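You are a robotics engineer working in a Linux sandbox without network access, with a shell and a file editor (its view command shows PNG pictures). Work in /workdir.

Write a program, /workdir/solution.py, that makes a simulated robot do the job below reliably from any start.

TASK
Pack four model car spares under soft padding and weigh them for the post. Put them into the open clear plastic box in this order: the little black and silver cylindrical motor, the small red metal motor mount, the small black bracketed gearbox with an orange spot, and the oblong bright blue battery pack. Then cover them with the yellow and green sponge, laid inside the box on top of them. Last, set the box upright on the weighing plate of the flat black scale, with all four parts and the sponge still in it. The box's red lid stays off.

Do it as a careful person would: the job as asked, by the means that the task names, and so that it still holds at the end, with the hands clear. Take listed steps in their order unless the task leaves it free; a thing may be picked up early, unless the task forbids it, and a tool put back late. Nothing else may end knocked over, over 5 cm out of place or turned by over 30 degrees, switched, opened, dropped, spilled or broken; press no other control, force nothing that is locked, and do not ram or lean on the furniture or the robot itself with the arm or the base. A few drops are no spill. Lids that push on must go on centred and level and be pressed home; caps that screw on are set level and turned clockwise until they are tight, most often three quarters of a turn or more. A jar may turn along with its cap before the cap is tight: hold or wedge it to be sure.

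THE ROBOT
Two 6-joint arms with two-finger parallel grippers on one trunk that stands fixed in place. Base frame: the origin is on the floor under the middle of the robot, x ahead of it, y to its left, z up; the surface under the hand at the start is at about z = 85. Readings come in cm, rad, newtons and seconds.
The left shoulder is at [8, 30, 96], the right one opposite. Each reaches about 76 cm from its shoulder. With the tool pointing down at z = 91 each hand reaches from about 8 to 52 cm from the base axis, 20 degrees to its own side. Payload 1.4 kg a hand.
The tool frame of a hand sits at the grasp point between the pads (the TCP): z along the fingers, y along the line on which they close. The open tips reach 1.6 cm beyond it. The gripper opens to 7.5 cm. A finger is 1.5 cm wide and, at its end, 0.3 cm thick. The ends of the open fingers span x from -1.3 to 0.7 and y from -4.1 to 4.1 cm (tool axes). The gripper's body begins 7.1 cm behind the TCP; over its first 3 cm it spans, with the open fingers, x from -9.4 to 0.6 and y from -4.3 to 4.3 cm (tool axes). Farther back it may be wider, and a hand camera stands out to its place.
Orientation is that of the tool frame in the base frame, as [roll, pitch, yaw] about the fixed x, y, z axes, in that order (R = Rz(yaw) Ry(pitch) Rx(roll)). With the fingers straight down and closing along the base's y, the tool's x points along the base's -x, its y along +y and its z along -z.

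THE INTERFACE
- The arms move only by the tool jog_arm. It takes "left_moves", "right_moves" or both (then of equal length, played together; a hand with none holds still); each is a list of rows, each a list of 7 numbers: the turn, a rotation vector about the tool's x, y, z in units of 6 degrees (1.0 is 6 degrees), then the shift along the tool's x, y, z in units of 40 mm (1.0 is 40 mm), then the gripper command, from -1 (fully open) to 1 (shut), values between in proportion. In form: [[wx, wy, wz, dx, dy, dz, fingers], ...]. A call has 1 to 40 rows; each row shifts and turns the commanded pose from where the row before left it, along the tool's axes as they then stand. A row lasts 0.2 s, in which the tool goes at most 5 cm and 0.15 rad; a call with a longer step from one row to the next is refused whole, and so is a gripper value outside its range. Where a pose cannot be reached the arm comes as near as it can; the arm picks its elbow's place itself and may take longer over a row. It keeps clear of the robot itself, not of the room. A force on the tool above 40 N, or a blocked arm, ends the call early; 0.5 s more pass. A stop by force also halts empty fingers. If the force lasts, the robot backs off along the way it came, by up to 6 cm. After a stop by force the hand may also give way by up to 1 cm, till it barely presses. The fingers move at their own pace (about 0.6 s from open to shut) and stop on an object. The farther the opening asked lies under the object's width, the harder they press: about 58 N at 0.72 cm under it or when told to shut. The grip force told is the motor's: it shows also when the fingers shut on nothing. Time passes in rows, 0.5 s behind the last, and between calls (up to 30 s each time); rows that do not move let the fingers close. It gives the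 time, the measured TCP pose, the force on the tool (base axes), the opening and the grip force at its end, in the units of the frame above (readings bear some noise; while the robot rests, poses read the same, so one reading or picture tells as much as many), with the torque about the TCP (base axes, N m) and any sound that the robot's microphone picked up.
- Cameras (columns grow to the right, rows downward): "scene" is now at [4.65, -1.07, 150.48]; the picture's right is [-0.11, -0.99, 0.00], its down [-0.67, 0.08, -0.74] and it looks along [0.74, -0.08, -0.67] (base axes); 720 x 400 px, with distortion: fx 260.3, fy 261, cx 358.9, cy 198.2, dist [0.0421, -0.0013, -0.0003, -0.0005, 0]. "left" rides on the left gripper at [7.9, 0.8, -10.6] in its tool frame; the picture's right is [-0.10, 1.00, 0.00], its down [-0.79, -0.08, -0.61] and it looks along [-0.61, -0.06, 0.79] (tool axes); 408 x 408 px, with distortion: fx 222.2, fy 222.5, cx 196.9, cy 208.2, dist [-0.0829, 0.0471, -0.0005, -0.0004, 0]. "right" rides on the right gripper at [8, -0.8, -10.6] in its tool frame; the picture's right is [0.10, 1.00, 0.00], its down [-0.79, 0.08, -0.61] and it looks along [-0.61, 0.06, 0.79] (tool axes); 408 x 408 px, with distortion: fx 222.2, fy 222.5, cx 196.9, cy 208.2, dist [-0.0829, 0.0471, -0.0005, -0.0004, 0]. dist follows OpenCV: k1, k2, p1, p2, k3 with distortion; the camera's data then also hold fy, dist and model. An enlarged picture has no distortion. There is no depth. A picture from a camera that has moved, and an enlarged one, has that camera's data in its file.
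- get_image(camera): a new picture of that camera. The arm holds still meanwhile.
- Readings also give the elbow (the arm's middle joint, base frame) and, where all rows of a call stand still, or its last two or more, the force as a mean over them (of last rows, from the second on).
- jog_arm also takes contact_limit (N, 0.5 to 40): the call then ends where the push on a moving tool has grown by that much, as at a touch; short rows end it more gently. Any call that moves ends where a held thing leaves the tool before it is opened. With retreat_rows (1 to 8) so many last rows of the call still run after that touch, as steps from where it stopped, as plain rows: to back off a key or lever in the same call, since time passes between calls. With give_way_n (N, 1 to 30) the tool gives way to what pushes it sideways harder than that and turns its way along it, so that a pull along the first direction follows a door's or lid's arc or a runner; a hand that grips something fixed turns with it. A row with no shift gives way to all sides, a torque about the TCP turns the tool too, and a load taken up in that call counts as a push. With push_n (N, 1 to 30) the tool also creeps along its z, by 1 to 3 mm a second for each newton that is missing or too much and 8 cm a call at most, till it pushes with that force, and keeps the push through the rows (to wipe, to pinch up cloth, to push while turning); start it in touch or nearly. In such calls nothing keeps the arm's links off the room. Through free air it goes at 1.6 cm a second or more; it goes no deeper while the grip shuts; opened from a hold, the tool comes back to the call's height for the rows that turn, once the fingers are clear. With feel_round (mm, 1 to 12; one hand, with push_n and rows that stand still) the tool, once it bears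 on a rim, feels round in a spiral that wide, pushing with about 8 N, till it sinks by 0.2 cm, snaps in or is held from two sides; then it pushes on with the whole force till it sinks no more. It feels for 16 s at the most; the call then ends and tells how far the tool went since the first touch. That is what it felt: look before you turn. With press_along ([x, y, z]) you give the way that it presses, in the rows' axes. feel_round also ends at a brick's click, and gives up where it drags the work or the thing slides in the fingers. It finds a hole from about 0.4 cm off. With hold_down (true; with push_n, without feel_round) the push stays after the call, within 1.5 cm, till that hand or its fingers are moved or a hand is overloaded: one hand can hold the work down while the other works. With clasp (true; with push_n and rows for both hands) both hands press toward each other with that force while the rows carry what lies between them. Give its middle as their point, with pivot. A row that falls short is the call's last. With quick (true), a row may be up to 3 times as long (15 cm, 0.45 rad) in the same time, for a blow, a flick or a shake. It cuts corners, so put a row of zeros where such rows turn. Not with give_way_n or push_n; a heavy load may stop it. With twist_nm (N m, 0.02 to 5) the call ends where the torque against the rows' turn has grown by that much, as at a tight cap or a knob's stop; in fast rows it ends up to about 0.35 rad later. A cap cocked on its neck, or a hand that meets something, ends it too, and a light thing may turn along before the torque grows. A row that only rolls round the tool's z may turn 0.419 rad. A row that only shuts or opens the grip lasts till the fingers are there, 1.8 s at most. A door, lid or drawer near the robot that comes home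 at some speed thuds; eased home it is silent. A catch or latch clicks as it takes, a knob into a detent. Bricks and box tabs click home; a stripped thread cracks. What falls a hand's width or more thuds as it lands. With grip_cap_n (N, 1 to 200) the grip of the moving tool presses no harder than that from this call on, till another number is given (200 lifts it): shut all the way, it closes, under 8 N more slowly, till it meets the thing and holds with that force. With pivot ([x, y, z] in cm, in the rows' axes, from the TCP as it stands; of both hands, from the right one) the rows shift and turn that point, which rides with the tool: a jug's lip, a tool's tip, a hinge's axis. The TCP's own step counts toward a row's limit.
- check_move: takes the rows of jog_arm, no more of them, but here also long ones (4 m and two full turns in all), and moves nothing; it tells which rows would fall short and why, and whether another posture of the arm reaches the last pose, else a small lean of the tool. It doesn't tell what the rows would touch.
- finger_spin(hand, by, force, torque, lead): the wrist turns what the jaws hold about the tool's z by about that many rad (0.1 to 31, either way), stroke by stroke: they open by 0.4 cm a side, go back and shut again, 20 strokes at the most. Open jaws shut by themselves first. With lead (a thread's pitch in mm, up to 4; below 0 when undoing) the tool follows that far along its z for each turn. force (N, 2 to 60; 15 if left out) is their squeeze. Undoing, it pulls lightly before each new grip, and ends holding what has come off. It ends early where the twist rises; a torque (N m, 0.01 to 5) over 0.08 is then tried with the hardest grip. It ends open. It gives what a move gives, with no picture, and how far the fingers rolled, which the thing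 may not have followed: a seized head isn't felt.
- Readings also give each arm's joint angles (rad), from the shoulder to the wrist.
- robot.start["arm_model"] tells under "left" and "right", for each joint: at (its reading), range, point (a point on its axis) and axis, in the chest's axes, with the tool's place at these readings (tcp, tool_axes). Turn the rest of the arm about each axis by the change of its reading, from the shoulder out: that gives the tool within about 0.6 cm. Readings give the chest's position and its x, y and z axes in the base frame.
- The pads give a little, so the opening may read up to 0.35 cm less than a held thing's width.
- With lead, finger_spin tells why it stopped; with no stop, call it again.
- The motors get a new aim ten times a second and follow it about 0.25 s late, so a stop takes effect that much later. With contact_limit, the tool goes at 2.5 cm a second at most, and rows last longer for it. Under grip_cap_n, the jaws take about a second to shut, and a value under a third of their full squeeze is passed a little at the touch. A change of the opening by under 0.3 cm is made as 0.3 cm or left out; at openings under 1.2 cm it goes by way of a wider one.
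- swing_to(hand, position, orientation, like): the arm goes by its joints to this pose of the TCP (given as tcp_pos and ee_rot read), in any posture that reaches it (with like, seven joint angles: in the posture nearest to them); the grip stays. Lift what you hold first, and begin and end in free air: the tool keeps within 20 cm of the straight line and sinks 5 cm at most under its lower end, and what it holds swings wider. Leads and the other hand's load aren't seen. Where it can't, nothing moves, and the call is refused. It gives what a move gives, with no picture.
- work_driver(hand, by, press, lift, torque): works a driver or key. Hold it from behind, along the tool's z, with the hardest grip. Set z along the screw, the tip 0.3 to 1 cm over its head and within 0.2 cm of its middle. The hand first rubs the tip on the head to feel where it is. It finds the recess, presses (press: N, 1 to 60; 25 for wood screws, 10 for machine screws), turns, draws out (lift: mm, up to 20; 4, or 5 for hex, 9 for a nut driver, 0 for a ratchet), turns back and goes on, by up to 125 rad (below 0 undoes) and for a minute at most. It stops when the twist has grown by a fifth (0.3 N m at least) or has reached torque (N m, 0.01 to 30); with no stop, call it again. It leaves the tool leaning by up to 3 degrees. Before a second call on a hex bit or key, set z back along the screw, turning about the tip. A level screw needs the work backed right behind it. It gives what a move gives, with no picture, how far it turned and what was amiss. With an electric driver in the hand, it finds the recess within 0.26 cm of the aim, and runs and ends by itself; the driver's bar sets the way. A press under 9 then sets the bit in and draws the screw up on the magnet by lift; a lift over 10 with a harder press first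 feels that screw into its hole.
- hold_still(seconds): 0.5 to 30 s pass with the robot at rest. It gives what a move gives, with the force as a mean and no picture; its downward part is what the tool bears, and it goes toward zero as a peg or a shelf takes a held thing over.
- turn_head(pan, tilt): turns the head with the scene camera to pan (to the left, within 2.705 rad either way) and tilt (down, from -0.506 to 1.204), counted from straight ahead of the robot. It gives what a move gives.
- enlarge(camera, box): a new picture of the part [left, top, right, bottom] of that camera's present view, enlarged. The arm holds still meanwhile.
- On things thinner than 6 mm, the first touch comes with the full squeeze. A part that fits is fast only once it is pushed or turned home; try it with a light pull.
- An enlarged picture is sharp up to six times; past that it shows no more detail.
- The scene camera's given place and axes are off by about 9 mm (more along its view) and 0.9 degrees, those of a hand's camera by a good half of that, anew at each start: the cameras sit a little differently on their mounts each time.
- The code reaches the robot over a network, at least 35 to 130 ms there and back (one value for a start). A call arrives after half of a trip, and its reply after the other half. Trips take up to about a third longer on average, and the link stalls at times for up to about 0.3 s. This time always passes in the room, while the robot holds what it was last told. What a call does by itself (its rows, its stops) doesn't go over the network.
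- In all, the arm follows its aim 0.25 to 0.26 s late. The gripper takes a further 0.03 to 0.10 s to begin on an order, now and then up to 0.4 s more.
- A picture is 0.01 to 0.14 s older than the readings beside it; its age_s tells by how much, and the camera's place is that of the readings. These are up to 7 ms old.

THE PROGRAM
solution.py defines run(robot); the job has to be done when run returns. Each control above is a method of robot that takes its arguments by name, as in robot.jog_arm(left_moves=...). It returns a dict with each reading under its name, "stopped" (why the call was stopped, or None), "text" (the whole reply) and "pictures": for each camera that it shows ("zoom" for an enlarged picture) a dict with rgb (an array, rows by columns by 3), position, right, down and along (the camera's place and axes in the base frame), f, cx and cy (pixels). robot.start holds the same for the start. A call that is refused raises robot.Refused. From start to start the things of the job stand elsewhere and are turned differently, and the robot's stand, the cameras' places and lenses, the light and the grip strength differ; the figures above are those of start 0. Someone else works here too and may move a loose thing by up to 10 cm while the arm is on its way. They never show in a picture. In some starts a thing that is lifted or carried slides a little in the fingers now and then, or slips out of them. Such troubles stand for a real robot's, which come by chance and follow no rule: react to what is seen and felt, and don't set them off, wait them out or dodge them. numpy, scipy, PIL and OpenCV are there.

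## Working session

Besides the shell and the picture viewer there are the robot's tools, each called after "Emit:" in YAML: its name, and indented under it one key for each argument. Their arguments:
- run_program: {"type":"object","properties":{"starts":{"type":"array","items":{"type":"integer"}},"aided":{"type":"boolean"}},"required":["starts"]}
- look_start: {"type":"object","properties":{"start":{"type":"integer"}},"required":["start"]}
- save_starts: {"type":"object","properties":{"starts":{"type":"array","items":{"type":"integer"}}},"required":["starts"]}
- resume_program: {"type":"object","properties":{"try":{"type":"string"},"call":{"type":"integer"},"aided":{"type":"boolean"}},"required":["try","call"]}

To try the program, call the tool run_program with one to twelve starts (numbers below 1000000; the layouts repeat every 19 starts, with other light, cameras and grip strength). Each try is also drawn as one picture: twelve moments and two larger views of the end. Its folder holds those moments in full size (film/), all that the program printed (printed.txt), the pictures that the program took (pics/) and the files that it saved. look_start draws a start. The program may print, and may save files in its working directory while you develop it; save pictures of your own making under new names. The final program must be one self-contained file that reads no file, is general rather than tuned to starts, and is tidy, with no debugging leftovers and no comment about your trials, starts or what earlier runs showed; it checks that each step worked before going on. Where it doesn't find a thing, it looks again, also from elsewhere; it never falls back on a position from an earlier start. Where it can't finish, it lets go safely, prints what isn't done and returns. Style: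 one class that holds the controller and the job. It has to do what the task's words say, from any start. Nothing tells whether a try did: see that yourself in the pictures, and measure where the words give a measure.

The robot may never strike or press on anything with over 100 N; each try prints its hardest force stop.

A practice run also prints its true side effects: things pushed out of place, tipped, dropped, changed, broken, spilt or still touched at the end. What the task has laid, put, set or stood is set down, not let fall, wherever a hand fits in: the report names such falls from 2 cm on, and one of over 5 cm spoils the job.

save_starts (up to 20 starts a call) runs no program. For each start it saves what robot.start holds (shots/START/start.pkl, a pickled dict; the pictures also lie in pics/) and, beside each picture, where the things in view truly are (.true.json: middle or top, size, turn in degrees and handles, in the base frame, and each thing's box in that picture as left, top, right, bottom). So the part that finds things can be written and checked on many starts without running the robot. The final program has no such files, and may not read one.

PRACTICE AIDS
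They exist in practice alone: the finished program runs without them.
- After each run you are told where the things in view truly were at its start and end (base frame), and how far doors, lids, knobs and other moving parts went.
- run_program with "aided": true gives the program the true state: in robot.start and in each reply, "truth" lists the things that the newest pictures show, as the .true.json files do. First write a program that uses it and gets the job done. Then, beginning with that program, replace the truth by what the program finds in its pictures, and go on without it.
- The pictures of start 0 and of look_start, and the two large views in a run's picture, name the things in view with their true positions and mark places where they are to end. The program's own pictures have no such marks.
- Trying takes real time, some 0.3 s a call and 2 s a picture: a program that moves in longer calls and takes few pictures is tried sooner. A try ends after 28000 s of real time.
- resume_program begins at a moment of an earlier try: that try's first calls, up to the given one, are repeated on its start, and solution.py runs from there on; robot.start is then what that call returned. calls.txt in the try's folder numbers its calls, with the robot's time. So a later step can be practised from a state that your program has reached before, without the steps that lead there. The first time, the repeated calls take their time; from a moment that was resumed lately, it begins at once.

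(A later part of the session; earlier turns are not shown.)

Emit:
run_program:
  starts: [1007,1008,1009,1010,1011,1012,1013,1014,1015,1016,1017,1018]
  aided: false

```text
start 1007: the program ran to its end; ended at 358 s after 205 calls; force stops 0; side effects: none; picture: runs/033_start1007/film.png
truly, at the start (base frame, cm): brushless motor middle [39.8, 16.2, 85.8], turned 22.0 degrees; food box middle [45.0, 0.0, 88.0], turned -90.0 degrees; motor mount middle [50.1, 17.5, 85.5], turned -106.0 degrees; small bracketed gearbox middle [66.3, 19.0, 85.6], turned -36.0 degrees; small battery pack middle [61.4, 25.8, 85.5], turned -133.0 degrees; sponge middle [49.2, -14.7, 86.6]; scale pan top [59.2, 0.0, 86.8], turned 90.0 degrees; scale middle [61.0, 0.0, 85.9], turned 90.0 degrees; scale tare button middle [69.6, 5.5, 86.9], slid to -0.0 (shut 0.0, open 0.2); front right wheel middle [73.1, -53.0, 96.6], turned to -0.0 degrees (shut 0.0, open 360.0)
truly, at the end (base frame, cm): food box middle [58.9, -0.3, 89.8], turned -91.0 degrees; small bracketed gearbox middle [57.9, -0.4, 87.8], turned 9.0 degrees; sponge middle [58.9, -0.3, 90.1]
truly, parts that move: scale tare button slides from 0 (shut) to 2 (open) mm: -0 at the start, -0 to -0 on the way, -0 at the end; front right wheel turns from 0 (shut) to 360 (open) degrees: -0 at the start, -0 to -0 on the way, -0 at the end; throttle stick turns from 0 (shut) to 25 (open) degrees: 0 at the start, 0 to 0 on the way, 0 at the end; radio power switch slides from 0 (shut) to 10 (open) mm: 0 at the start, 0 to 0 on the way, 0 at the end; front left wheel turns from 0 (shut) to 360 (open) degrees: -0 at the start, -0 to -0 on the way, -0 at the end; battery strap turns from 0 (shut) to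 180 (open) degrees: 180 at the start, 180 to 180 on the way, 180 at the end; steering stick turns from 0 (shut) to 25 (open) degrees: -0 at the start, -0 to -0 on the way, -0 at the end

start 1008: the program ran to its end; ended at 361 s after 213 calls; force stops 0; side effects: none; picture: runs/033_start1008/film.png
truly, at the start (base frame, cm): brushless motor middle [49.7, 31.8, 85.8], turned 88.0 degrees; food box middle [51.8, 6.4, 88.0], turned -89.0 degrees; motor mount middle [68.2, 17.6, 85.5], turned 68.0 degrees; small bracketed gearbox middle [62.7, 18.4, 85.6], turned -153.0 degrees; small battery pack middle [58.1, 31.3, 85.5], turned -63.0 degrees; sponge middle [59.7, -24.6, 86.6]; scale pan top [69.2, 5.0, 86.8], turned 90.0 degrees
truly, at the end (base frame, cm): brushless motor middle [70.0, 8.1, 88.0], turned 97.0 degrees; food box middle [69.4, 4.7, 89.8], turned -93.0 degrees; small bracketed gearbox middle [68.1, 4.8, 87.8], turned -110.0 degrees; small battery pack middle [68.1, 0.8, 87.7], turned -39.0 degrees; sponge middle [69.3, 4.0, 90.1]; scale pan top [69.2, 5.0, 86.8], turned 90.0 degrees
truly, parts that move: scale tare button slides from 0 (shut) to 2 (open) mm: -0 at the start, -0 to -0 on the way, -0 at the end; front right wheel turns from 0 (shut) to 360 (open) degrees: -0 at the start, -0 to -0 on the way, -0 at the end; front left wheel turns from 0 (shut) to 360 (open) degrees: -0 at the start, -0 to -0 on the way, -0 at the end; battery strap turns from 0 (shut) to 180 (open) degrees: 180 at the start, 180 to 180 on the way, 180 at the end; rear right wheel turns from 0 (shut) to 360 (open) degrees: -0 at the start, -0 to -0 on the way, -0 at the end; steering tie rod turns from 0 (shut) to 30 (open) degrees: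 -0 at the start, -0 to -0 on the way, -0 at the end; radio power switch slides from 0 (shut) to 10 (open) mm: 0 at the start, 0 to 0 on the way, 0 at the end; steering stick turns from 0 (shut) to 25 (open) degrees: -0 at the start, -0 to -0 on the way, -0 at the end

start 1009: the program ran to its end; ended at 363 s after 210 calls; force stops 0; side effects: none; picture: runs/033_start1009/film.png
truly, at the start (base frame, cm): brushless motor middle [43.1, 16.8, 85.8], turned 4.0 degrees; food box middle [45.0, -5.0, 88.0], turned -90.0 degrees; motor mount middle [55.8, 19.7, 85.5], turned -108.0 degrees; small bracketed gearbox middle [60.4, 9.4, 85.6], turned 109.0 degrees; small battery pack middle [45.0, 9.3, 85.5], turned 174.0 degrees; sponge middle [50.8, -23.1, 86.6]; scale pan top [59.2, -5.0, 86.8], turned 90.0 degrees; scale middle [61.0, -5.0, 85.9], turned 90.0 degrees; scale tare button middle [69.6, 0.5, 86.9], slid to -0.0 (shut 0.0, open 0.2); front right wheel middle [73.1, -58.0, 96.6], turned to -0.0 degrees (shut 0.0, open 360.0)
truly, at the end (base frame, cm): brushless motor middle [60.2, -1.3, 88.0], turned 99.0 degrees; food box middle [59.7, -4.5, 89.8], turned -89.0 degrees; motor mount middle [61.2, -4.5, 87.7], turned -91.0 degrees; small bracketed gearbox middle [58.4, -4.5, 87.8], turned 95.0 degrees; small battery pack middle [59.7, -8.3, 87.7], turned 178.0 degrees; sponge middle [59.8, -5.0, 90.1]; scale pan top [59.2, -5.0, 86.8], turned 90.0 degrees
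truly, parts that move: scale tare button slides from 0 (shut) to 2 (open) mm: -0 at the start, -0 to -0 on the way, -0 at the end; front right wheel turns from 0 (shut) to 360 (open) degrees: -0 at the start, -0 to -0 on the way, -0 at the end; throttle stick turns from 0 (shut) to 25 (open) degrees: 0 at the start, 0 to 0 on the way, 0 at the end; radio power switch slides from 0 (shut) to 10 (open) mm: 0 at the start, 0 to 0 on the way, 0 at the end; front left wheel turns from 0 (shut) to 360 (open) degrees: -0 at the start, -0 to -0 on the way, -0 at the end; battery strap turns from 0 (shut) to 180 (open) degrees: 180 at the start, 180 to 180 on the way, 180 at the end; steering stick turns from 0 (shut) to 25 (open) degrees: -0 at the start, -0 to -0 on the way, -0 at the end

start 1010: the program ran to its end; ended at 359 s after 200 calls; force stops 0; side effects: none; picture: runs/033_start1010/film.png
truly, at the start (base frame, cm): brushless motor middle [43.4, 23.5, 85.8], turned 148.0 degrees; food box middle [45.0, -5.0, 88.0], turned -90.0 degrees; motor mount middle [39.1, 6.9, 85.5], turned -172.0 degrees; small bracketed gearbox middle [60.9, 10.2, 85.6], turned -84.0 degrees; small battery pack middle [48.4, 21.4, 85.5], turned 104.0 degrees; sponge middle [50.9, -34.9, 86.6]; scale pan top [59.2, -5.0, 86.8], turned 90.0 degrees; scale middle [61.0, -5.0, 85.9], turned 90.0 degrees; scale tare button middle [69.6, 0.5, 86.9], slid to -0.0 (shut 0.0, open 0.2); front right wheel middle [73.1, -58.0, 96.6], turned to -0.0 degrees (shut 0.0, open 360.0); light kit lead middle [74.3, -58.5, 85.9], turned -90.0 degrees
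truly, at the end (base frame, cm): brushless motor middle [60.4, -1.1, 88.0], turned 101.0 degrees; food box middle [59.7, -4.4, 89.8], turned -89.0 degrees; motor mount middle [61.5, -4.6, 87.7], turned -91.0 degrees; small bracketed gearbox middle [59.2, -4.7, 87.8], turned -89.0 degrees; small battery pack middle [60.1, -8.5, 87.7], turned 169.0 degrees; sponge middle [59.8, -5.3, 90.1]; scale pan top [59.2, -5.0, 86.8], turned 90.0 degrees
truly, parts that move: scale tare button slides from 0 (shut) to 2 (open) mm: -0 at the start, -0 to -0 on the way, -0 at the end; front right wheel turns from 0 (shut) to 360 (open) degrees: -0 at the start, -0 to -0 on the way, -0 at the end; throttle stick turns from 0 (shut) to 25 (open) degrees: 0 at the start, 0 to 0 on the way, 0 at the end; radio power switch slides from 0 (shut) to 10 (open) mm: 0 at the start, 0 to 0 on the way, 0 at the end; steering stick turns from 0 (shut) to 25 (open) degrees: -0 at the start, -0 to -0 on the way, -0 at the end; battery strap turns from 0 (shut) to 180 (open) degrees: 180 at the start, 180 to 180 on the way, 180 at the end; front left wheel turns from 0 (shut) to 360 (open) degrees: -0 at the start, -0 to -0 on the way, -0 at the end

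start 1011: the program ran to its end; ended at 385 s after 214 calls; force stops 0; side effects: none; picture: runs/033_start1011/film.png
truly, at the start (base frame, cm): brushless motor middle [41.2, 23.1, 85.8], turned 7.0 degrees; food box middle [45.0, -5.0, 88.0], turned -90.0 degrees; motor mount middle [41.7, 18.1, 85.5], turned 112.0 degrees; small bracketed gearbox middle [59.1, 14.6, 85.6], turned 146.0 degrees; small battery pack middle [61.0, 22.6, 85.5], turned 150.0 degrees; sponge middle [62.7, -24.0, 86.6]; scale pan top [59.2, -5.0, 86.8], turned 90.0 degrees; scale middle [61.0, -5.0, 85.9], turned 90.0 degrees; scale tare button middle [69.6, 0.5, 86.9], slid to -0.0 (shut 0.0, open 0.2); front right wheel middle [73.1, -58.0, 96.6], turned to -0.0 degrees (shut 0.0, open 360.0); light kit lead middle [74.3, -58.5, 85.9], turned -90.0 degrees
truly, at the end (base frame, cm): brushless motor middle [59.9, -1.3, 88.0], turned 90.0 degrees; food box middle [59.6, -4.7, 89.8], turned -90.0 degrees; motor mount middle [61.2, -4.6, 87.7], turned 91.0 degrees; small bracketed gearbox middle [58.5, -4.9, 87.8], turned -176.0 degrees; small battery pack middle [59.7, -8.0, 87.7], turned 155.0 degrees; sponge middle [59.6, -5.2, 90.1]; scale pan top [59.2, -5.0, 86.8], turned 90.0 degrees
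truly, parts that move: scale tare button slides from 0 (shut) to 2 (open) mm: -0 at the start, -0 to -0 on the way, -0 at the end; front right wheel turns from 0 (shut) to 360 (open) degrees: -0 at the start, -0 to -0 on the way, -0 at the end; throttle stick turns from 0 (shut) to 25 (open) degrees: 0 at the start, 0 to 0 on the way, 0 at the end; radio power switch slides from 0 (shut) to 10 (open) mm: 0 at the start, 0 to 0 on the way, 0 at the end; battery strap turns from 0 (shut) to 180 (open) degrees: 180 at the start, 180 to 180 on the way, 180 at the end; front left wheel turns from 0 (shut) to 360 (open) degrees: -0 at the start, -0 to -0 on the way, -0 at the end; steering tie rod turns from 0 (shut) to 30 (open) degrees: -0 at the start, -0 to -0 on the way, -0 at the end; left steering knuckle turns from 0 (shut) to 28 (open) degrees: 0 at the start, 0 to 0 on the way, 0 at the end

start 1012: the program ran to its end; ended at 349 s after 210 calls; force stops 0; side effects: none; picture: runs/033_start1012/film.png
truly, at the start (base frame, cm): brushless motor middle [40.2, 18.0, 85.8], turned 135.0 degrees; food box middle [45.0, -5.0, 88.0], turned -90.0 degrees; motor mount middle [49.1, 12.8, 85.5], turned -2.0 degrees; small bracketed gearbox middle [64.9, 19.0, 85.6], turned -3.0 degrees; small battery pack middle [46.2, 8.0, 85.5], turned -156.0 degrees; sponge middle [52.8, -29.3, 86.6]; scale pan top [59.2, -5.0, 86.8], turned 90.0 degrees; scale middle [61.0, -5.0, 85.9], turned 90.0 degrees; scale tare button middle [69.6, 0.5, 86.9], slid to -0.0 (shut 0.0, open 0.2); front right wheel middle [73.1, -58.0, 96.6], turned to -0.0 degrees (shut 0.0, open 360.0)
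truly, at the end (base frame, cm): brushless motor middle [59.5, -1.3, 88.0], turned 88.0 degrees; food box middle [59.3, -4.8, 89.8], turned -89.0 degrees; motor mount middle [61.3, -4.8, 87.7], turned 91.0 degrees; small bracketed gearbox middle [58.1, -4.7, 87.8], turned 4.0 degrees; small battery pack middle [59.3, -8.7, 87.7], turned -179.0 degrees; sponge middle [59.5, -5.0, 90.1]; scale pan top [59.2, -5.0, 86.8], turned 90.0 degrees
truly, parts that move: scale tare button slides from 0 (shut) to 2 (open) mm: -0 at the start, -0 to -0 on the way, -0 at the end; front right wheel turns from 0 (shut) to 360 (open) degrees: -0 at the start, -0 to -0 on the way, -0 at the end; battery strap turns from 0 (shut) to 180 (open) degrees: 180 at the start, 180 to 180 on the way, 180 at the end; front left wheel turns from 0 (shut) to 360 (open) degrees: -0 at the start, -0 to -0 on the way, -0 at the end; rear right wheel turns from 0 (shut) to 360 (open) degrees: -0 at the start, -0 to -0 on the way, -0 at the end; charger mode key slides from 0 (shut) to 1 (open) mm: -0 at the start, -0 to -0 on the way, -0 at the end; steering tie rod turns from 0 (shut) to 30 (open) degrees: -0 at the start, -0 to -0 on the way, -0 at the end; left steering knuckle turns from 0 (shut) to 28 (open) degrees: 0 at the start, 0 to 0 on the way, 0 at the end

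start 1013: the program ran to its end; ended at 363 s after 199 calls; force stops 0; side effects: none; picture: runs/033_start1013/film.png
truly, at the start (base frame, cm): brushless motor middle [46.0, 7.6, 85.8], turned -134.0 degrees; food box middle [45.0, -5.0, 88.0], turned -90.0 degrees; motor mount middle [45.1, 16.7, 85.5], turned 132.0 degrees; small bracketed gearbox middle [56.1, 12.0, 85.6], turned -178.0 degrees; small battery pack middle [57.2, 21.6, 85.5], turned 117.0 degrees; sponge middle [49.4, -30.2, 86.6]; scale pan top [59.2, -5.0, 86.8], turned 90.0 degrees; scale middle [61.0, -5.0, 85.9], turned 90.0 degrees; scale tare button middle [69.6, 0.5, 86.9], slid to -0.0 (shut 0.0, open 0.2); front right wheel middle [73.1, -58.0, 96.6], turned to -0.0 degrees (shut 0.0, open 360.0); light kit lead middle [74.3, -58.5, 85.9], turned -90.0 degrees
truly, at the end (base frame, cm): brushless motor middle [59.4, -1.3, 88.0], turned -86.0 degrees; food box middle [59.3, -4.5, 89.8], turned -90.0 degrees; motor mount middle [61.3, -4.6, 87.7], turned 89.0 degrees; small bracketed gearbox middle [58.2, -4.7, 87.8], turned -173.0 degrees; small battery pack middle [59.1, -8.1, 87.7], turned 166.0 degrees; sponge middle [59.5, -4.8, 90.1]; scale pan top [59.2, -5.0, 86.8], turned 90.0 degrees
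truly, parts that move: scale tare button slides from 0 (shut) to 2 (open) mm: -0 at the start, -0 to -0 on the way, -0 at the end; front right wheel turns from 0 (shut) to 360 (open) degrees: -0 at the start, -0 to -0 on the way, -0 at the end; throttle stick turns from 0 (shut) to 25 (open) degrees: 0 at the start, 0 to 0 on the way, 0 at the end; radio power switch slides from 0 (shut) to 10 (open) mm: 0 at the start, 0 to 0 on the way, 0 at the end; steering stick turns from 0 (shut) to 25 (open) degrees: -0 at the start, -0 to -0 on the way, -0 at the end; battery strap turns from 0 (shut) to 180 (open) degrees: 180 at the start, 180 to 180 on the way, 180 at the end; front left wheel turns from 0 (shut) to 360 (open) degrees: -0 at the start, -0 to -0 on the way, -0 at the end; charger mode key slides from 0 (shut) to 1 (open) mm: -0 at the start, -0 to -0 on the way, -0 at the end

start 1014: the program ran to its end; ended at 356 s after 204 calls; force stops 0; side effects: none; picture: runs/033_start1014/film.png
truly, at the start (base frame, cm): brushless motor middle [39.0, 5.5, 85.8], turned 114.0 degrees; food box middle [42.2, -9.9, 88.0], turned -96.0 degrees; motor mount middle [52.6, 3.0, 85.5], turned 70.0 degrees; small bracketed gearbox middle [62.9, 2.8, 85.6], turned 93.0 degrees; small battery pack middle [43.7, 2.3, 85.5], turned -69.0 degrees; sponge middle [45.3, -25.7, 86.6]; scale pan top [59.2, -10.0, 86.8], turned 90.0 degrees; scale middle [61.0, -10.0, 85.9], turned 90.0 degrees
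truly, at the end (base frame, cm): brushless motor middle [60.4, -6.1, 88.0], turned 99.0 degrees; food box middle [59.6, -9.6, 89.8], turned -90.0 degrees; motor mount middle [62.0, -9.4, 87.7], turned 90.0 degrees; small bracketed gearbox middle [59.1, -9.7, 87.8], turned 92.0 degrees; small battery pack middle [60.3, -13.8, 87.7], turned -15.0 degrees; sponge middle [59.6, -10.3, 90.1]; scale pan top [59.2, -10.0, 86.8], turned 90.0 degrees
truly, parts that move: scale tare button slides from 0 (shut) to 2 (open) mm: -0 at the start, -0 to -0 on the way, -0 at the end; throttle stick turns from 0 (shut) to 25 (open) degrees: 0 at the start, 0 to 0 on the way, 0 at the end; front right wheel turns from 0 (shut) to 360 (open) degrees: -0 at the start, -0 to -0 on the way, -0 at the end; battery strap turns from 0 (shut) to 180 (open) degrees: 180 at the start, 180 to 180 on the way, 180 at the end; front left wheel turns from 0 (shut) to 360 (open) degrees: -0 at the start, -0 to -0 on the way, -0 at the end; radio power switch slides from 0 (shut) to 10 (open) mm: 0 at the start, 0 to 0 on the way, 0 at the end; steering stick turns from 0 (shut) to 25 (open) degrees: -0 at the start, -0 to -0 on the way, -0 at the end

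start 1015: the program ran to its end; ended at 366 s after 205 calls; force stops 0; side effects: none; picture: runs/033_start1015/film.png
truly, at the start (base frame, cm): brushless motor middle [39.1, 13.3, 85.8], turned 94.0 degrees; food box middle [40.0, -10.0, 88.0], turned -90.0 degrees; motor mount middle [40.6, 1.9, 85.5], turned 33.0 degrees; small bracketed gearbox middle [49.7, 18.8, 85.6], turned -138.0 degrees; small battery pack middle [48.8, 13.8, 85.5], turned 75.0 degrees; sponge middle [43.4, -33.8, 86.6]; scale pan top [54.2, -10.0, 86.8], turned 90.0 degrees; scale middle [56.0, -10.0, 85.9], turned 90.0 degrees; scale tare button middle [64.6, -4.5, 86.9], slid to -0.0 (shut 0.0, open 0.2); pickup body shell middle [78.9, 10.5, 88.8], turned -90.0 degrees
truly, at the end (base frame, cm): brushless motor middle [54.6, -6.0, 88.0], turned 98.0 degrees; food box middle [54.3, -9.3, 89.8], turned -90.0 degrees; motor mount middle [55.9, -9.5, 87.7], turned 89.0 degrees; small bracketed gearbox middle [53.2, -9.3, 87.8], turned -91.0 degrees; small battery pack middle [54.2, -12.9, 87.7], turned 177.0 degrees; sponge middle [54.5, -9.3, 90.1]; scale pan top [54.2, -10.0, 86.8], turned 90.0 degrees
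truly, parts that move: scale tare button slides from 0 (shut) to 2 (open) mm: -0 at the start, -0 to -0 on the way, -0 at the end; throttle stick turns from 0 (shut) to 25 (open) degrees: 0 at the start, 0 to 0 on the way, 0 at the end; radio power switch slides from 0 (shut) to 10 (open) mm: 0 at the start, 0 to 0 on the way, 0 at the end; front right wheel turns from 0 (shut) to 360 (open) degrees: -0 at the start, -0 to -0 on the way, -0 at the end; battery strap turns from 0 (shut) to 180 (open) degrees: 180 at the start, 180 to 180 on the way, 180 at the end; front left wheel turns from 0 (shut) to 360 (open) degrees: -0 at the start, -0 to -0 on the way, -0 at the end; rear right wheel turns from 0 (shut) to 360 (open) degrees: -0 at the start, -0 to -0 on the way, -0 at the end; charger mode key slides from 0 (shut) to 1 (open) mm: -0 at the start, -0 to -0 on the way, -0 at the end

start 1016: the program ran to its end; ended at 382 s after 218 calls; force stops 0; side effects: none; picture: runs/033_start1016/film.png
truly, at the start (base frame, cm): brushless motor middle [57.4, 11.1, 85.8], turned 32.0 degrees; food box middle [45.0, -10.0, 88.0], turned -90.0 degrees; motor mount middle [42.1, 2.0, 85.5], turned 152.0 degrees; small bracketed gearbox middle [60.0, 17.2, 85.6], turned -13.0 degrees; small battery pack middle [42.7, 12.8, 85.5], turned 138.0 degrees; sponge middle [58.0, -32.8, 86.6]; scale pan top [59.2, -10.0, 86.8], turned 90.0 degrees; scale middle [61.0, -10.0, 85.9], turned 90.0 degrees; scale tare button middle [69.6, -4.5, 86.9], slid to -0.0 (shut 0.0, open 0.2)
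truly, at the end (base frame, cm): brushless motor middle [59.7, -5.9, 88.0], turned 93.0 degrees; food box middle [59.2, -9.6, 89.8], turned -88.0 degrees; motor mount middle [60.8, -9.0, 87.7], turned -170.0 degrees; small bracketed gearbox middle [57.9, -9.7, 87.8], turned 2.0 degrees; small battery pack middle [59.4, -13.1, 87.7], turned 165.0 degrees; sponge middle [59.2, -10.0, 90.1]; scale pan top [59.2, -10.0, 86.8], turned 90.0 degrees
truly, parts that move: scale tare button slides from 0 (shut) to 2 (open) mm: -0 at the start, -0 to -0 on the way, -0 at the end; radio power switch slides from 0 (shut) to 10 (open) mm: 0 at the start, 0 to 0 on the way, 0 at the end; front right wheel turns from 0 (shut) to 360 (open) degrees: -0 at the start, -0 to -0 on the way, -0 at the end; throttle stick turns from 0 (shut) to 25 (open) degrees: 0 at the start, 0 to 0 on the way, 0 at the end; steering stick turns from 0 (shut) to 25 (open) degrees: -0 at the start, -0 to -0 on the way, -0 at the end; battery strap turns from 0 (shut) to 180 (open) degrees: 180 at the start, 180 to 180 on the way, 180 at the end

start 1017: the program ran to its end; ended at 496 s after 260 calls; force stops 0; side effects: none; picture: runs/033_start1017/film.png
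truly, at the start (base frame, cm): brushless motor middle [39.8, 10.4, 85.8], turned 44.0 degrees; food box middle [51.7, -6.3, 88.0], turned -48.0 degrees; motor mount middle [59.8, 17.5, 85.5], turned 120.0 degrees; small bracketed gearbox middle [50.7, 7.8, 85.6], turned -45.0 degrees; small battery pack middle [51.6, 23.2, 85.5], turned 117.0 degrees; sponge middle [74.7, -18.0, 86.6]; scale pan top [66.6, 3.0, 86.8], turned 135.0 degrees; pickup body shell middle [69.6, 35.0, 88.8], turned -45.0 degrees; scale tare button middle [70.1, 14.2, 86.9], slid to -0.0 (shut 0.0, open 0.2); scale middle [67.9, 4.2, 85.9], turned 135.0 degrees
truly, at the end (base frame, cm): food box middle [66.5, 2.6, 89.8], turned -135.0 degrees; small battery pack middle [63.5, -0.4, 87.7], turned 144.0 degrees; sponge middle [66.5, 2.7, 90.2]; scale pan top [66.6, 3.0, 86.8], turned 135.0 degrees
truly, parts that move: scale tare button slides from 0 (shut) to 2 (open) mm: -0 at the start, -0 to -0 on the way, -0 at the end; throttle stick turns from 0 (shut) to 25 (open) degrees: 0 at the start, 0 to 0 on the way, 0 at the end; radio power switch slides from 0 (shut) to 10 (open) mm: 0 at the start, 0 to 0 on the way, 0 at the end; steering stick turns from 0 (shut) to 25 (open) degrees: -0 at the start, -0 to -0 on the way, -0 at the end; front right wheel turns from 0 (shut) to 360 (open) degrees: -0 at the start, -0 to -0 on the way, -0 at the end

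start 1018: the program ran to its end; ended at 333 s after 192 calls; force stops 0; side effects: none; picture: runs/033_start1018/film.png
truly, at the start (base frame, cm): brushless motor middle [41.3, 14.1, 85.8], turned 180.0 degrees; food box middle [45.0, -5.0, 88.0], turned -90.0 degrees; motor mount middle [49.0, 17.7, 85.5], turned 33.0 degrees; small bracketed gearbox middle [68.0, 17.2, 85.6], turned 1.0 degrees; small battery pack middle [47.1, 12.4, 85.5], turned -22.0 degrees; sponge middle [51.3, -29.2, 86.6]; scale pan top [59.2, -5.0, 86.8], turned 90.0 degrees; scale middle [61.0, -5.0, 85.9], turned 90.0 degrees; scale tare button middle [69.6, 0.5, 86.9], slid to -0.0 (shut 0.0, open 0.2); front right wheel middle [73.1, -58.0, 96.6], turned to -0.0 degrees (shut 0.0, open 360.0); light kit lead middle [74.3, -58.5, 85.9], turned -90.0 degrees
truly, at the end (base frame, cm): brushless motor middle [59.7, -1.4, 88.0], turned -88.0 degrees; food box middle [59.4, -4.7, 89.8], turned -90.0 degrees; motor mount middle [61.4, -4.7, 87.7], turned 91.0 degrees; small bracketed gearbox middle [59.1, -4.9, 87.8], turned 3.0 degrees; small battery pack middle [60.2, -8.3, 87.7], turned -21.0 degrees; sponge middle [59.4, -5.2, 90.1]; scale pan top [59.2, -5.0, 86.8], turned 90.0 degrees
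truly, parts that move: scale tare button slides from 0 (shut) to 2 (open) mm: -0 at the start, -0 to -0 on the way, -0 at the end; front right wheel turns from 0 (shut) to 360 (open) degrees: -0 at the start, -0 to -0 on the way, -0 at the end; throttle stick turns from 0 (shut) to 25 (open) degrees: 0 at the start, 0 to 0 on the way, 0 at the end; radio power switch slides from 0 (shut) to 10 (open) mm: 0 at the start, 0 to 0 on the way, 0 at the end; battery strap turns from 0 (shut) to 180 (open) degrees: 180 at the start, 180 to 180 on the way, 180 at the end; front left wheel turns from 0 (shut) to 360 (open) degrees: -0 at the start, -0 to -0 on the way, -0 at the end; rear right wheel turns from 0 (shut) to 360 (open) degrees: -0 at the start, -0 to -0 on the way, -0 at the end; charger mode key slides from 0 (shut) to 1 (open) mm: -0 at the start, -0 to -0 on the way, -0 at the end
```

View /workdir/runs/033_start1007/film.png

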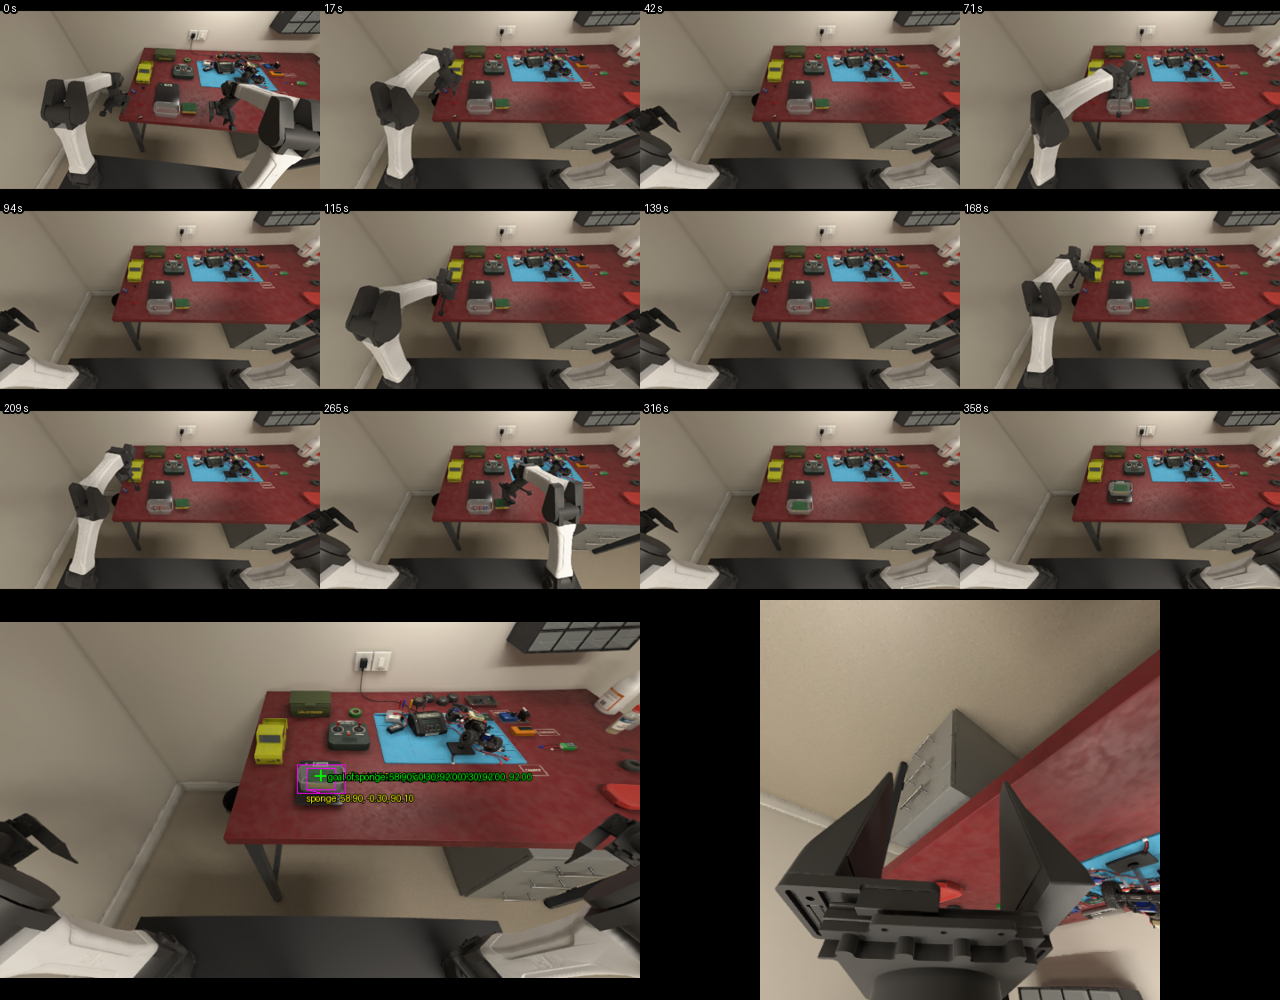

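```bash
cd /workdir/runs; for s in 1007 1008 1017; do echo "== $s"; cat 033_start$s/printed.txt; ls 033_start$s; ls 033_start$s/pics | wc -l; ls 033_start$s/pics | tail -8; done; for d in 033_*; do echo $d $(cat $d/printed.txt | tr '\n' '|'); done
```

```text
== 1007
calls.txt
film
film.png
pics
printed.txt
solution.py
90
214_left.json
214_left.png
225_zoom.json
225_zoom.png
237_zoom.json
237_zoom.png
238_zoom.json
238_zoom.png
== 1008
calls.txt
film
film.png
pics
printed.txt
solution.py
90
225_left.json
225_left.png
236_zoom.json
236_zoom.png
248_zoom.json
248_zoom.png
249_zoom.json
249_zoom.png
== 1017
calls.txt
film
film.png
pics
printed.txt
solution.py
104
272_left.json
272_left.png
282_zoom.json
282_zoom.png
294_zoom.json
294_zoom.png
295_zoom.json
295_zoom.png
033_start1007
033_start1008
033_start1009
033_start1010
033_start1011
033_start1012
033_start1013
033_start1014
033_start1015
033_start1016
033_start1017
033_start1018
```

```bash
cd /workdir/runs; ls 033_start1007/pics | grep png | tr '\n' ' '; echo; ls 033_start1017/pics | grep png | tr '\n' ' '; echo;  ls 033_start1008/pics | grep png | tr '\n' ' '; echo; cat /workdir/dev/showpics.py; grep -n "def " /workdir/solution.py | sed -n 60,170p
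```

```text
000_left.png 000_right.png 000_scene.png 007_scene.png 008_zoom.png 009_zoom.png 010_zoom.png 011_zoom.png 012_zoom.png 013_zoom.png 016_left.png 018_left.png 024_right.png 027_right.png 031_zoom.png 032_zoom.png 033_zoom.png 034_zoom.png 035_zoom.png 039_left.png 052_left.png 068_zoom.png 069_zoom.png 073_left.png 085_left.png 098_zoom.png 099_zoom.png 102_left.png 105_left.png 119_left.png 133_zoom.png 134_zoom.png 138_left.png 151_left.png 166_zoom.png 167_zoom.png 170_right.png 186_right.png 208_zoom.png 209_zoom.png 211_left.png 214_left.png 225_zoom.png 237_zoom.png 238_zoom.png 
000_left.png 000_right.png 000_scene.png 007_scene.png 008_zoom.png 009_zoom.png 010_zoom.png 011_zoom.png 012_zoom.png 013_zoom.png 016_left.png 018_left.png 024_right.png 026_right.png 029_zoom.png 030_zoom.png 031_zoom.png 032_zoom.png 033_zoom.png 037_left.png 050_left.png 064_zoom.png 065_zoom.png 069_left.png 086_left.png 100_zoom.png 101_zoom.png 104_right.png 107_right.png 133_zoom.png 134_zoom.png 138_right.png 141_right.png 155_right.png 171_zoom.png 172_zoom.png 175_left.png 188_left.png 206_zoom.png 207_zoom.png 209_right.png 224_zoom.png 227_right.png 231_right.png 245_right.png 265_zoom.png 266_zoom.png 268_left.png 272_left.png 282_zoom.png 294_zoom.png 295_zoom.png 
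000_left.png 000_right.png 000_scene.png 007_scene.png 008_zoom.png 009_zoom.png 010_zoom.png 011_zoom.png 012_zoom.png 013_zoom.png 017_left.png 020_left.png 025_right.png 028_right.png 031_zoom.png 032_zoom.png 033_zoom.png 034_zoom.png 035_zoom.png 039_left.png 052_left.png 069_zoom.png 070_zoom.png 074_left.png 087_left.png 104_zoom.png 105_zoom.png 109_left.png 124_left.png 140_zoom.png 141_zoom.png 145_left.png 158_left.png 174_zoom.png 175_zoom.png 179_right.png 181_right.png 193_right.png 218_zoom.png 219_zoom.png 222_left.png 225_left.png 236_zoom.png 248_zoom.png 249_zoom.png 
import pickle,sys,glob,numpy as np,cv2
from viz import mont
def load(run): return pickle.load(open(glob.glob(f'/workdir/runs/{run}*/pics.pkl')[0],'rb'))
if __name__=='__main__':
    P=load(sys.argv[1]); sel=sys.argv[2]; cols=int(sys.argv[3]); sc=float(sys.argv[4])
    idx=[int(a) for a in sel.split(',')] if sel[0].isdigit() else [i for i,p in enumerate(P) if p['tag'].startswith(sel)]
    mont([P[i]['picture']['rgb'] for i in idx],cols,sys.argv[5] if len(sys.argv)>5 else '/tmp/a.png',sc,[f"{i} {P[i]['tag']} {P[i]['step']}" for i in idx])
576:def wrist(hand, position, axes):
585:def skew(hand, position, axes):
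590:def as_read(hand, poses):
599:def joint_room(hand, poses):
612:def bearing(hand, point):
617:def route(hand, start, goal, fractions):
625:def backed(poses, rise):
632:def shrugged(hand, pose, rise):
639:def carried(poses, old, new):
657:def combinations(*choices):
662:def beside(local, length, width, corner):
668:def look_up(clutter, layer, points):
674:def distance(name, thing, points):
687:def crowding(poses, opening, load, things, caution):
699:def cheapest(hand, poses, costs, opening, load, things, rise, start=None):
720:def poses_at(spots, angles, anchor, lowest):
726:def fingertips(opening):
730:def grasps(name, thing, tilt):
755:def load_of(name, thing, pose, width):
769:def release_opening(load):
774:def slot(name, packed):
785:def set_down(hand, load, things, packed):
822:def overhang(things, points, margin):
827:def lift_off(hand, load, things):
840:def set_nearer(yaw, hand, load, things, packed):
853:def grasp_options(hands, name, things, packed):
868:def plan_transfer(hands, name, things, packed, destination=set_down):
881:def plan_fetch(hands, things, packed, plan_next):
899:def shortfall(hand, name, thing, shifts):
908:def press_angles(toward, rolls):
915:def plan_drag(hands, name, things):
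949:def sight_angles(points):
955:def hidden(hand, poses, points, things):
969:def viewpoint(hand, points, things, near=None):
1000:def raised(pose, rise):
1004:def mounted(view, pose):
1013:    def __init__(self, robot):
1024:    def call(self, control, **arguments):
1030:    def reading(self, hand):
1035:    def pose(self, hand):
1040:    def jog(self, hand, steps, **limits):
1046:    def move(self, hand, goal, pace=3.0, **limits):
1060:    def miss(self, hand, goal):
1065:    def settle_at(self, hand, goal, tolerance, pace=1.0, **limits):
1074:    def shrug(self, hand):
1082:    def withdraw(self, hand, goal, pace):
1087:    def above(self, hand, pose, z):
1095:    def travel(self, hand, goal, z=TRAVEL_Z, pace=3.0):
1102:    def park(self, hand):
1107:    def set_fingers(self, hand, opening, **limits):
1111:    def width(self, hand):
1116:    def zoom(self, point, half):
1124:    def hand_view(self, hand):
1135:    def look(self, hand):
1148:    def correct(hand, reading, true_axes, true_position):
1154:    def make_chart(self, tiles):
1160:    def vantages(self, hand):
1174:    def calibrate(self, hand):
1193:    def set_up(self):
1210:    def find_box(self, views):
1228:    def recognise(self, views, things, close_view):
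1247:    def survey(self, known=()):
1251:    def glance(self, points):
1261:    def search(self, name):
1283:    def name_parts(self, spots, wanted, things, close_view):
1303:    def see_packed(self, views, name):
1310:    def see_cover(self, views):
1319:    def is_placed(self, name, laid=None):
1343:    def refit(self, view, name):
1353:    def vantage(self, hand, name, hover):
1359:    def descend(self, hand, pose, rises):
1367:    def holds(self, hand):
1372:    def inspect(self, hand, name, hover):
1386:    def pick(self, name, plan):
1414:    def aim_at_box(self, hand):
1437:    def aim_at_scale(self, hand):
1447:    def carry(self, hand, goal):
1454:    def release(self, hand, pose):
1470:    def put(self, hand):
1488:    def put_aside(self, hand, pose):
1496:    def fetch_box(self, plan):
1504:    def draw_nearer(self, name, plan):
1515:    def advance(self, name):
1538:    def transfer(self, name):
1553:    def let_go(self):
1561:    def run(self):
1574:def run(robot):
```

```bash
cd /workdir/dev; cat > endpics.py <<'E'
"""montage: for each run, the zoom just before the sponge pick and the last zoom (unaided runs)."""
import sys,glob,json,os,cv2,numpy as np
rows=[]
for run in sys.argv[1:]:
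    d=glob.glob(f'/workdir/runs/*{run}')[-1]
    fs=sorted(glob.glob(d+'/pics/*.png'))
    # zoom pairs (consecutive call numbers) after call 40
    z=[f for f in fs if 'zoom' in f]
    n=[int(os.path.basename(f)[:3]) for f in z]
    pairs=[z[i] for i in range(len(z)-1) if n[i+1]==n[i]+1 and n[i]>45]
    sel=pairs[-3:]
    ims=[]
    for f in sel:
        im=cv2.imread(f); im=cv2.resize(im,(420,int(420*im.shape[0]/im.shape[1])))
        c=np.zeros((330,420,3),np.uint8); h=min(330,im.shape[0]); o=(im.shape[0]-h)//2; c[:h]=im[o:o+h]
        cv2.putText(c,run+' '+os.path.basename(f),(4,16),0,0.5,(0,255,255),1); ims.append(c)
    rows.append(np.hstack(ims))
cv2.imwrite('/tmp/a.png',np.vstack(rows))
E
python3 endpics.py 1007 1008 1017
```

```text
(no output)
```

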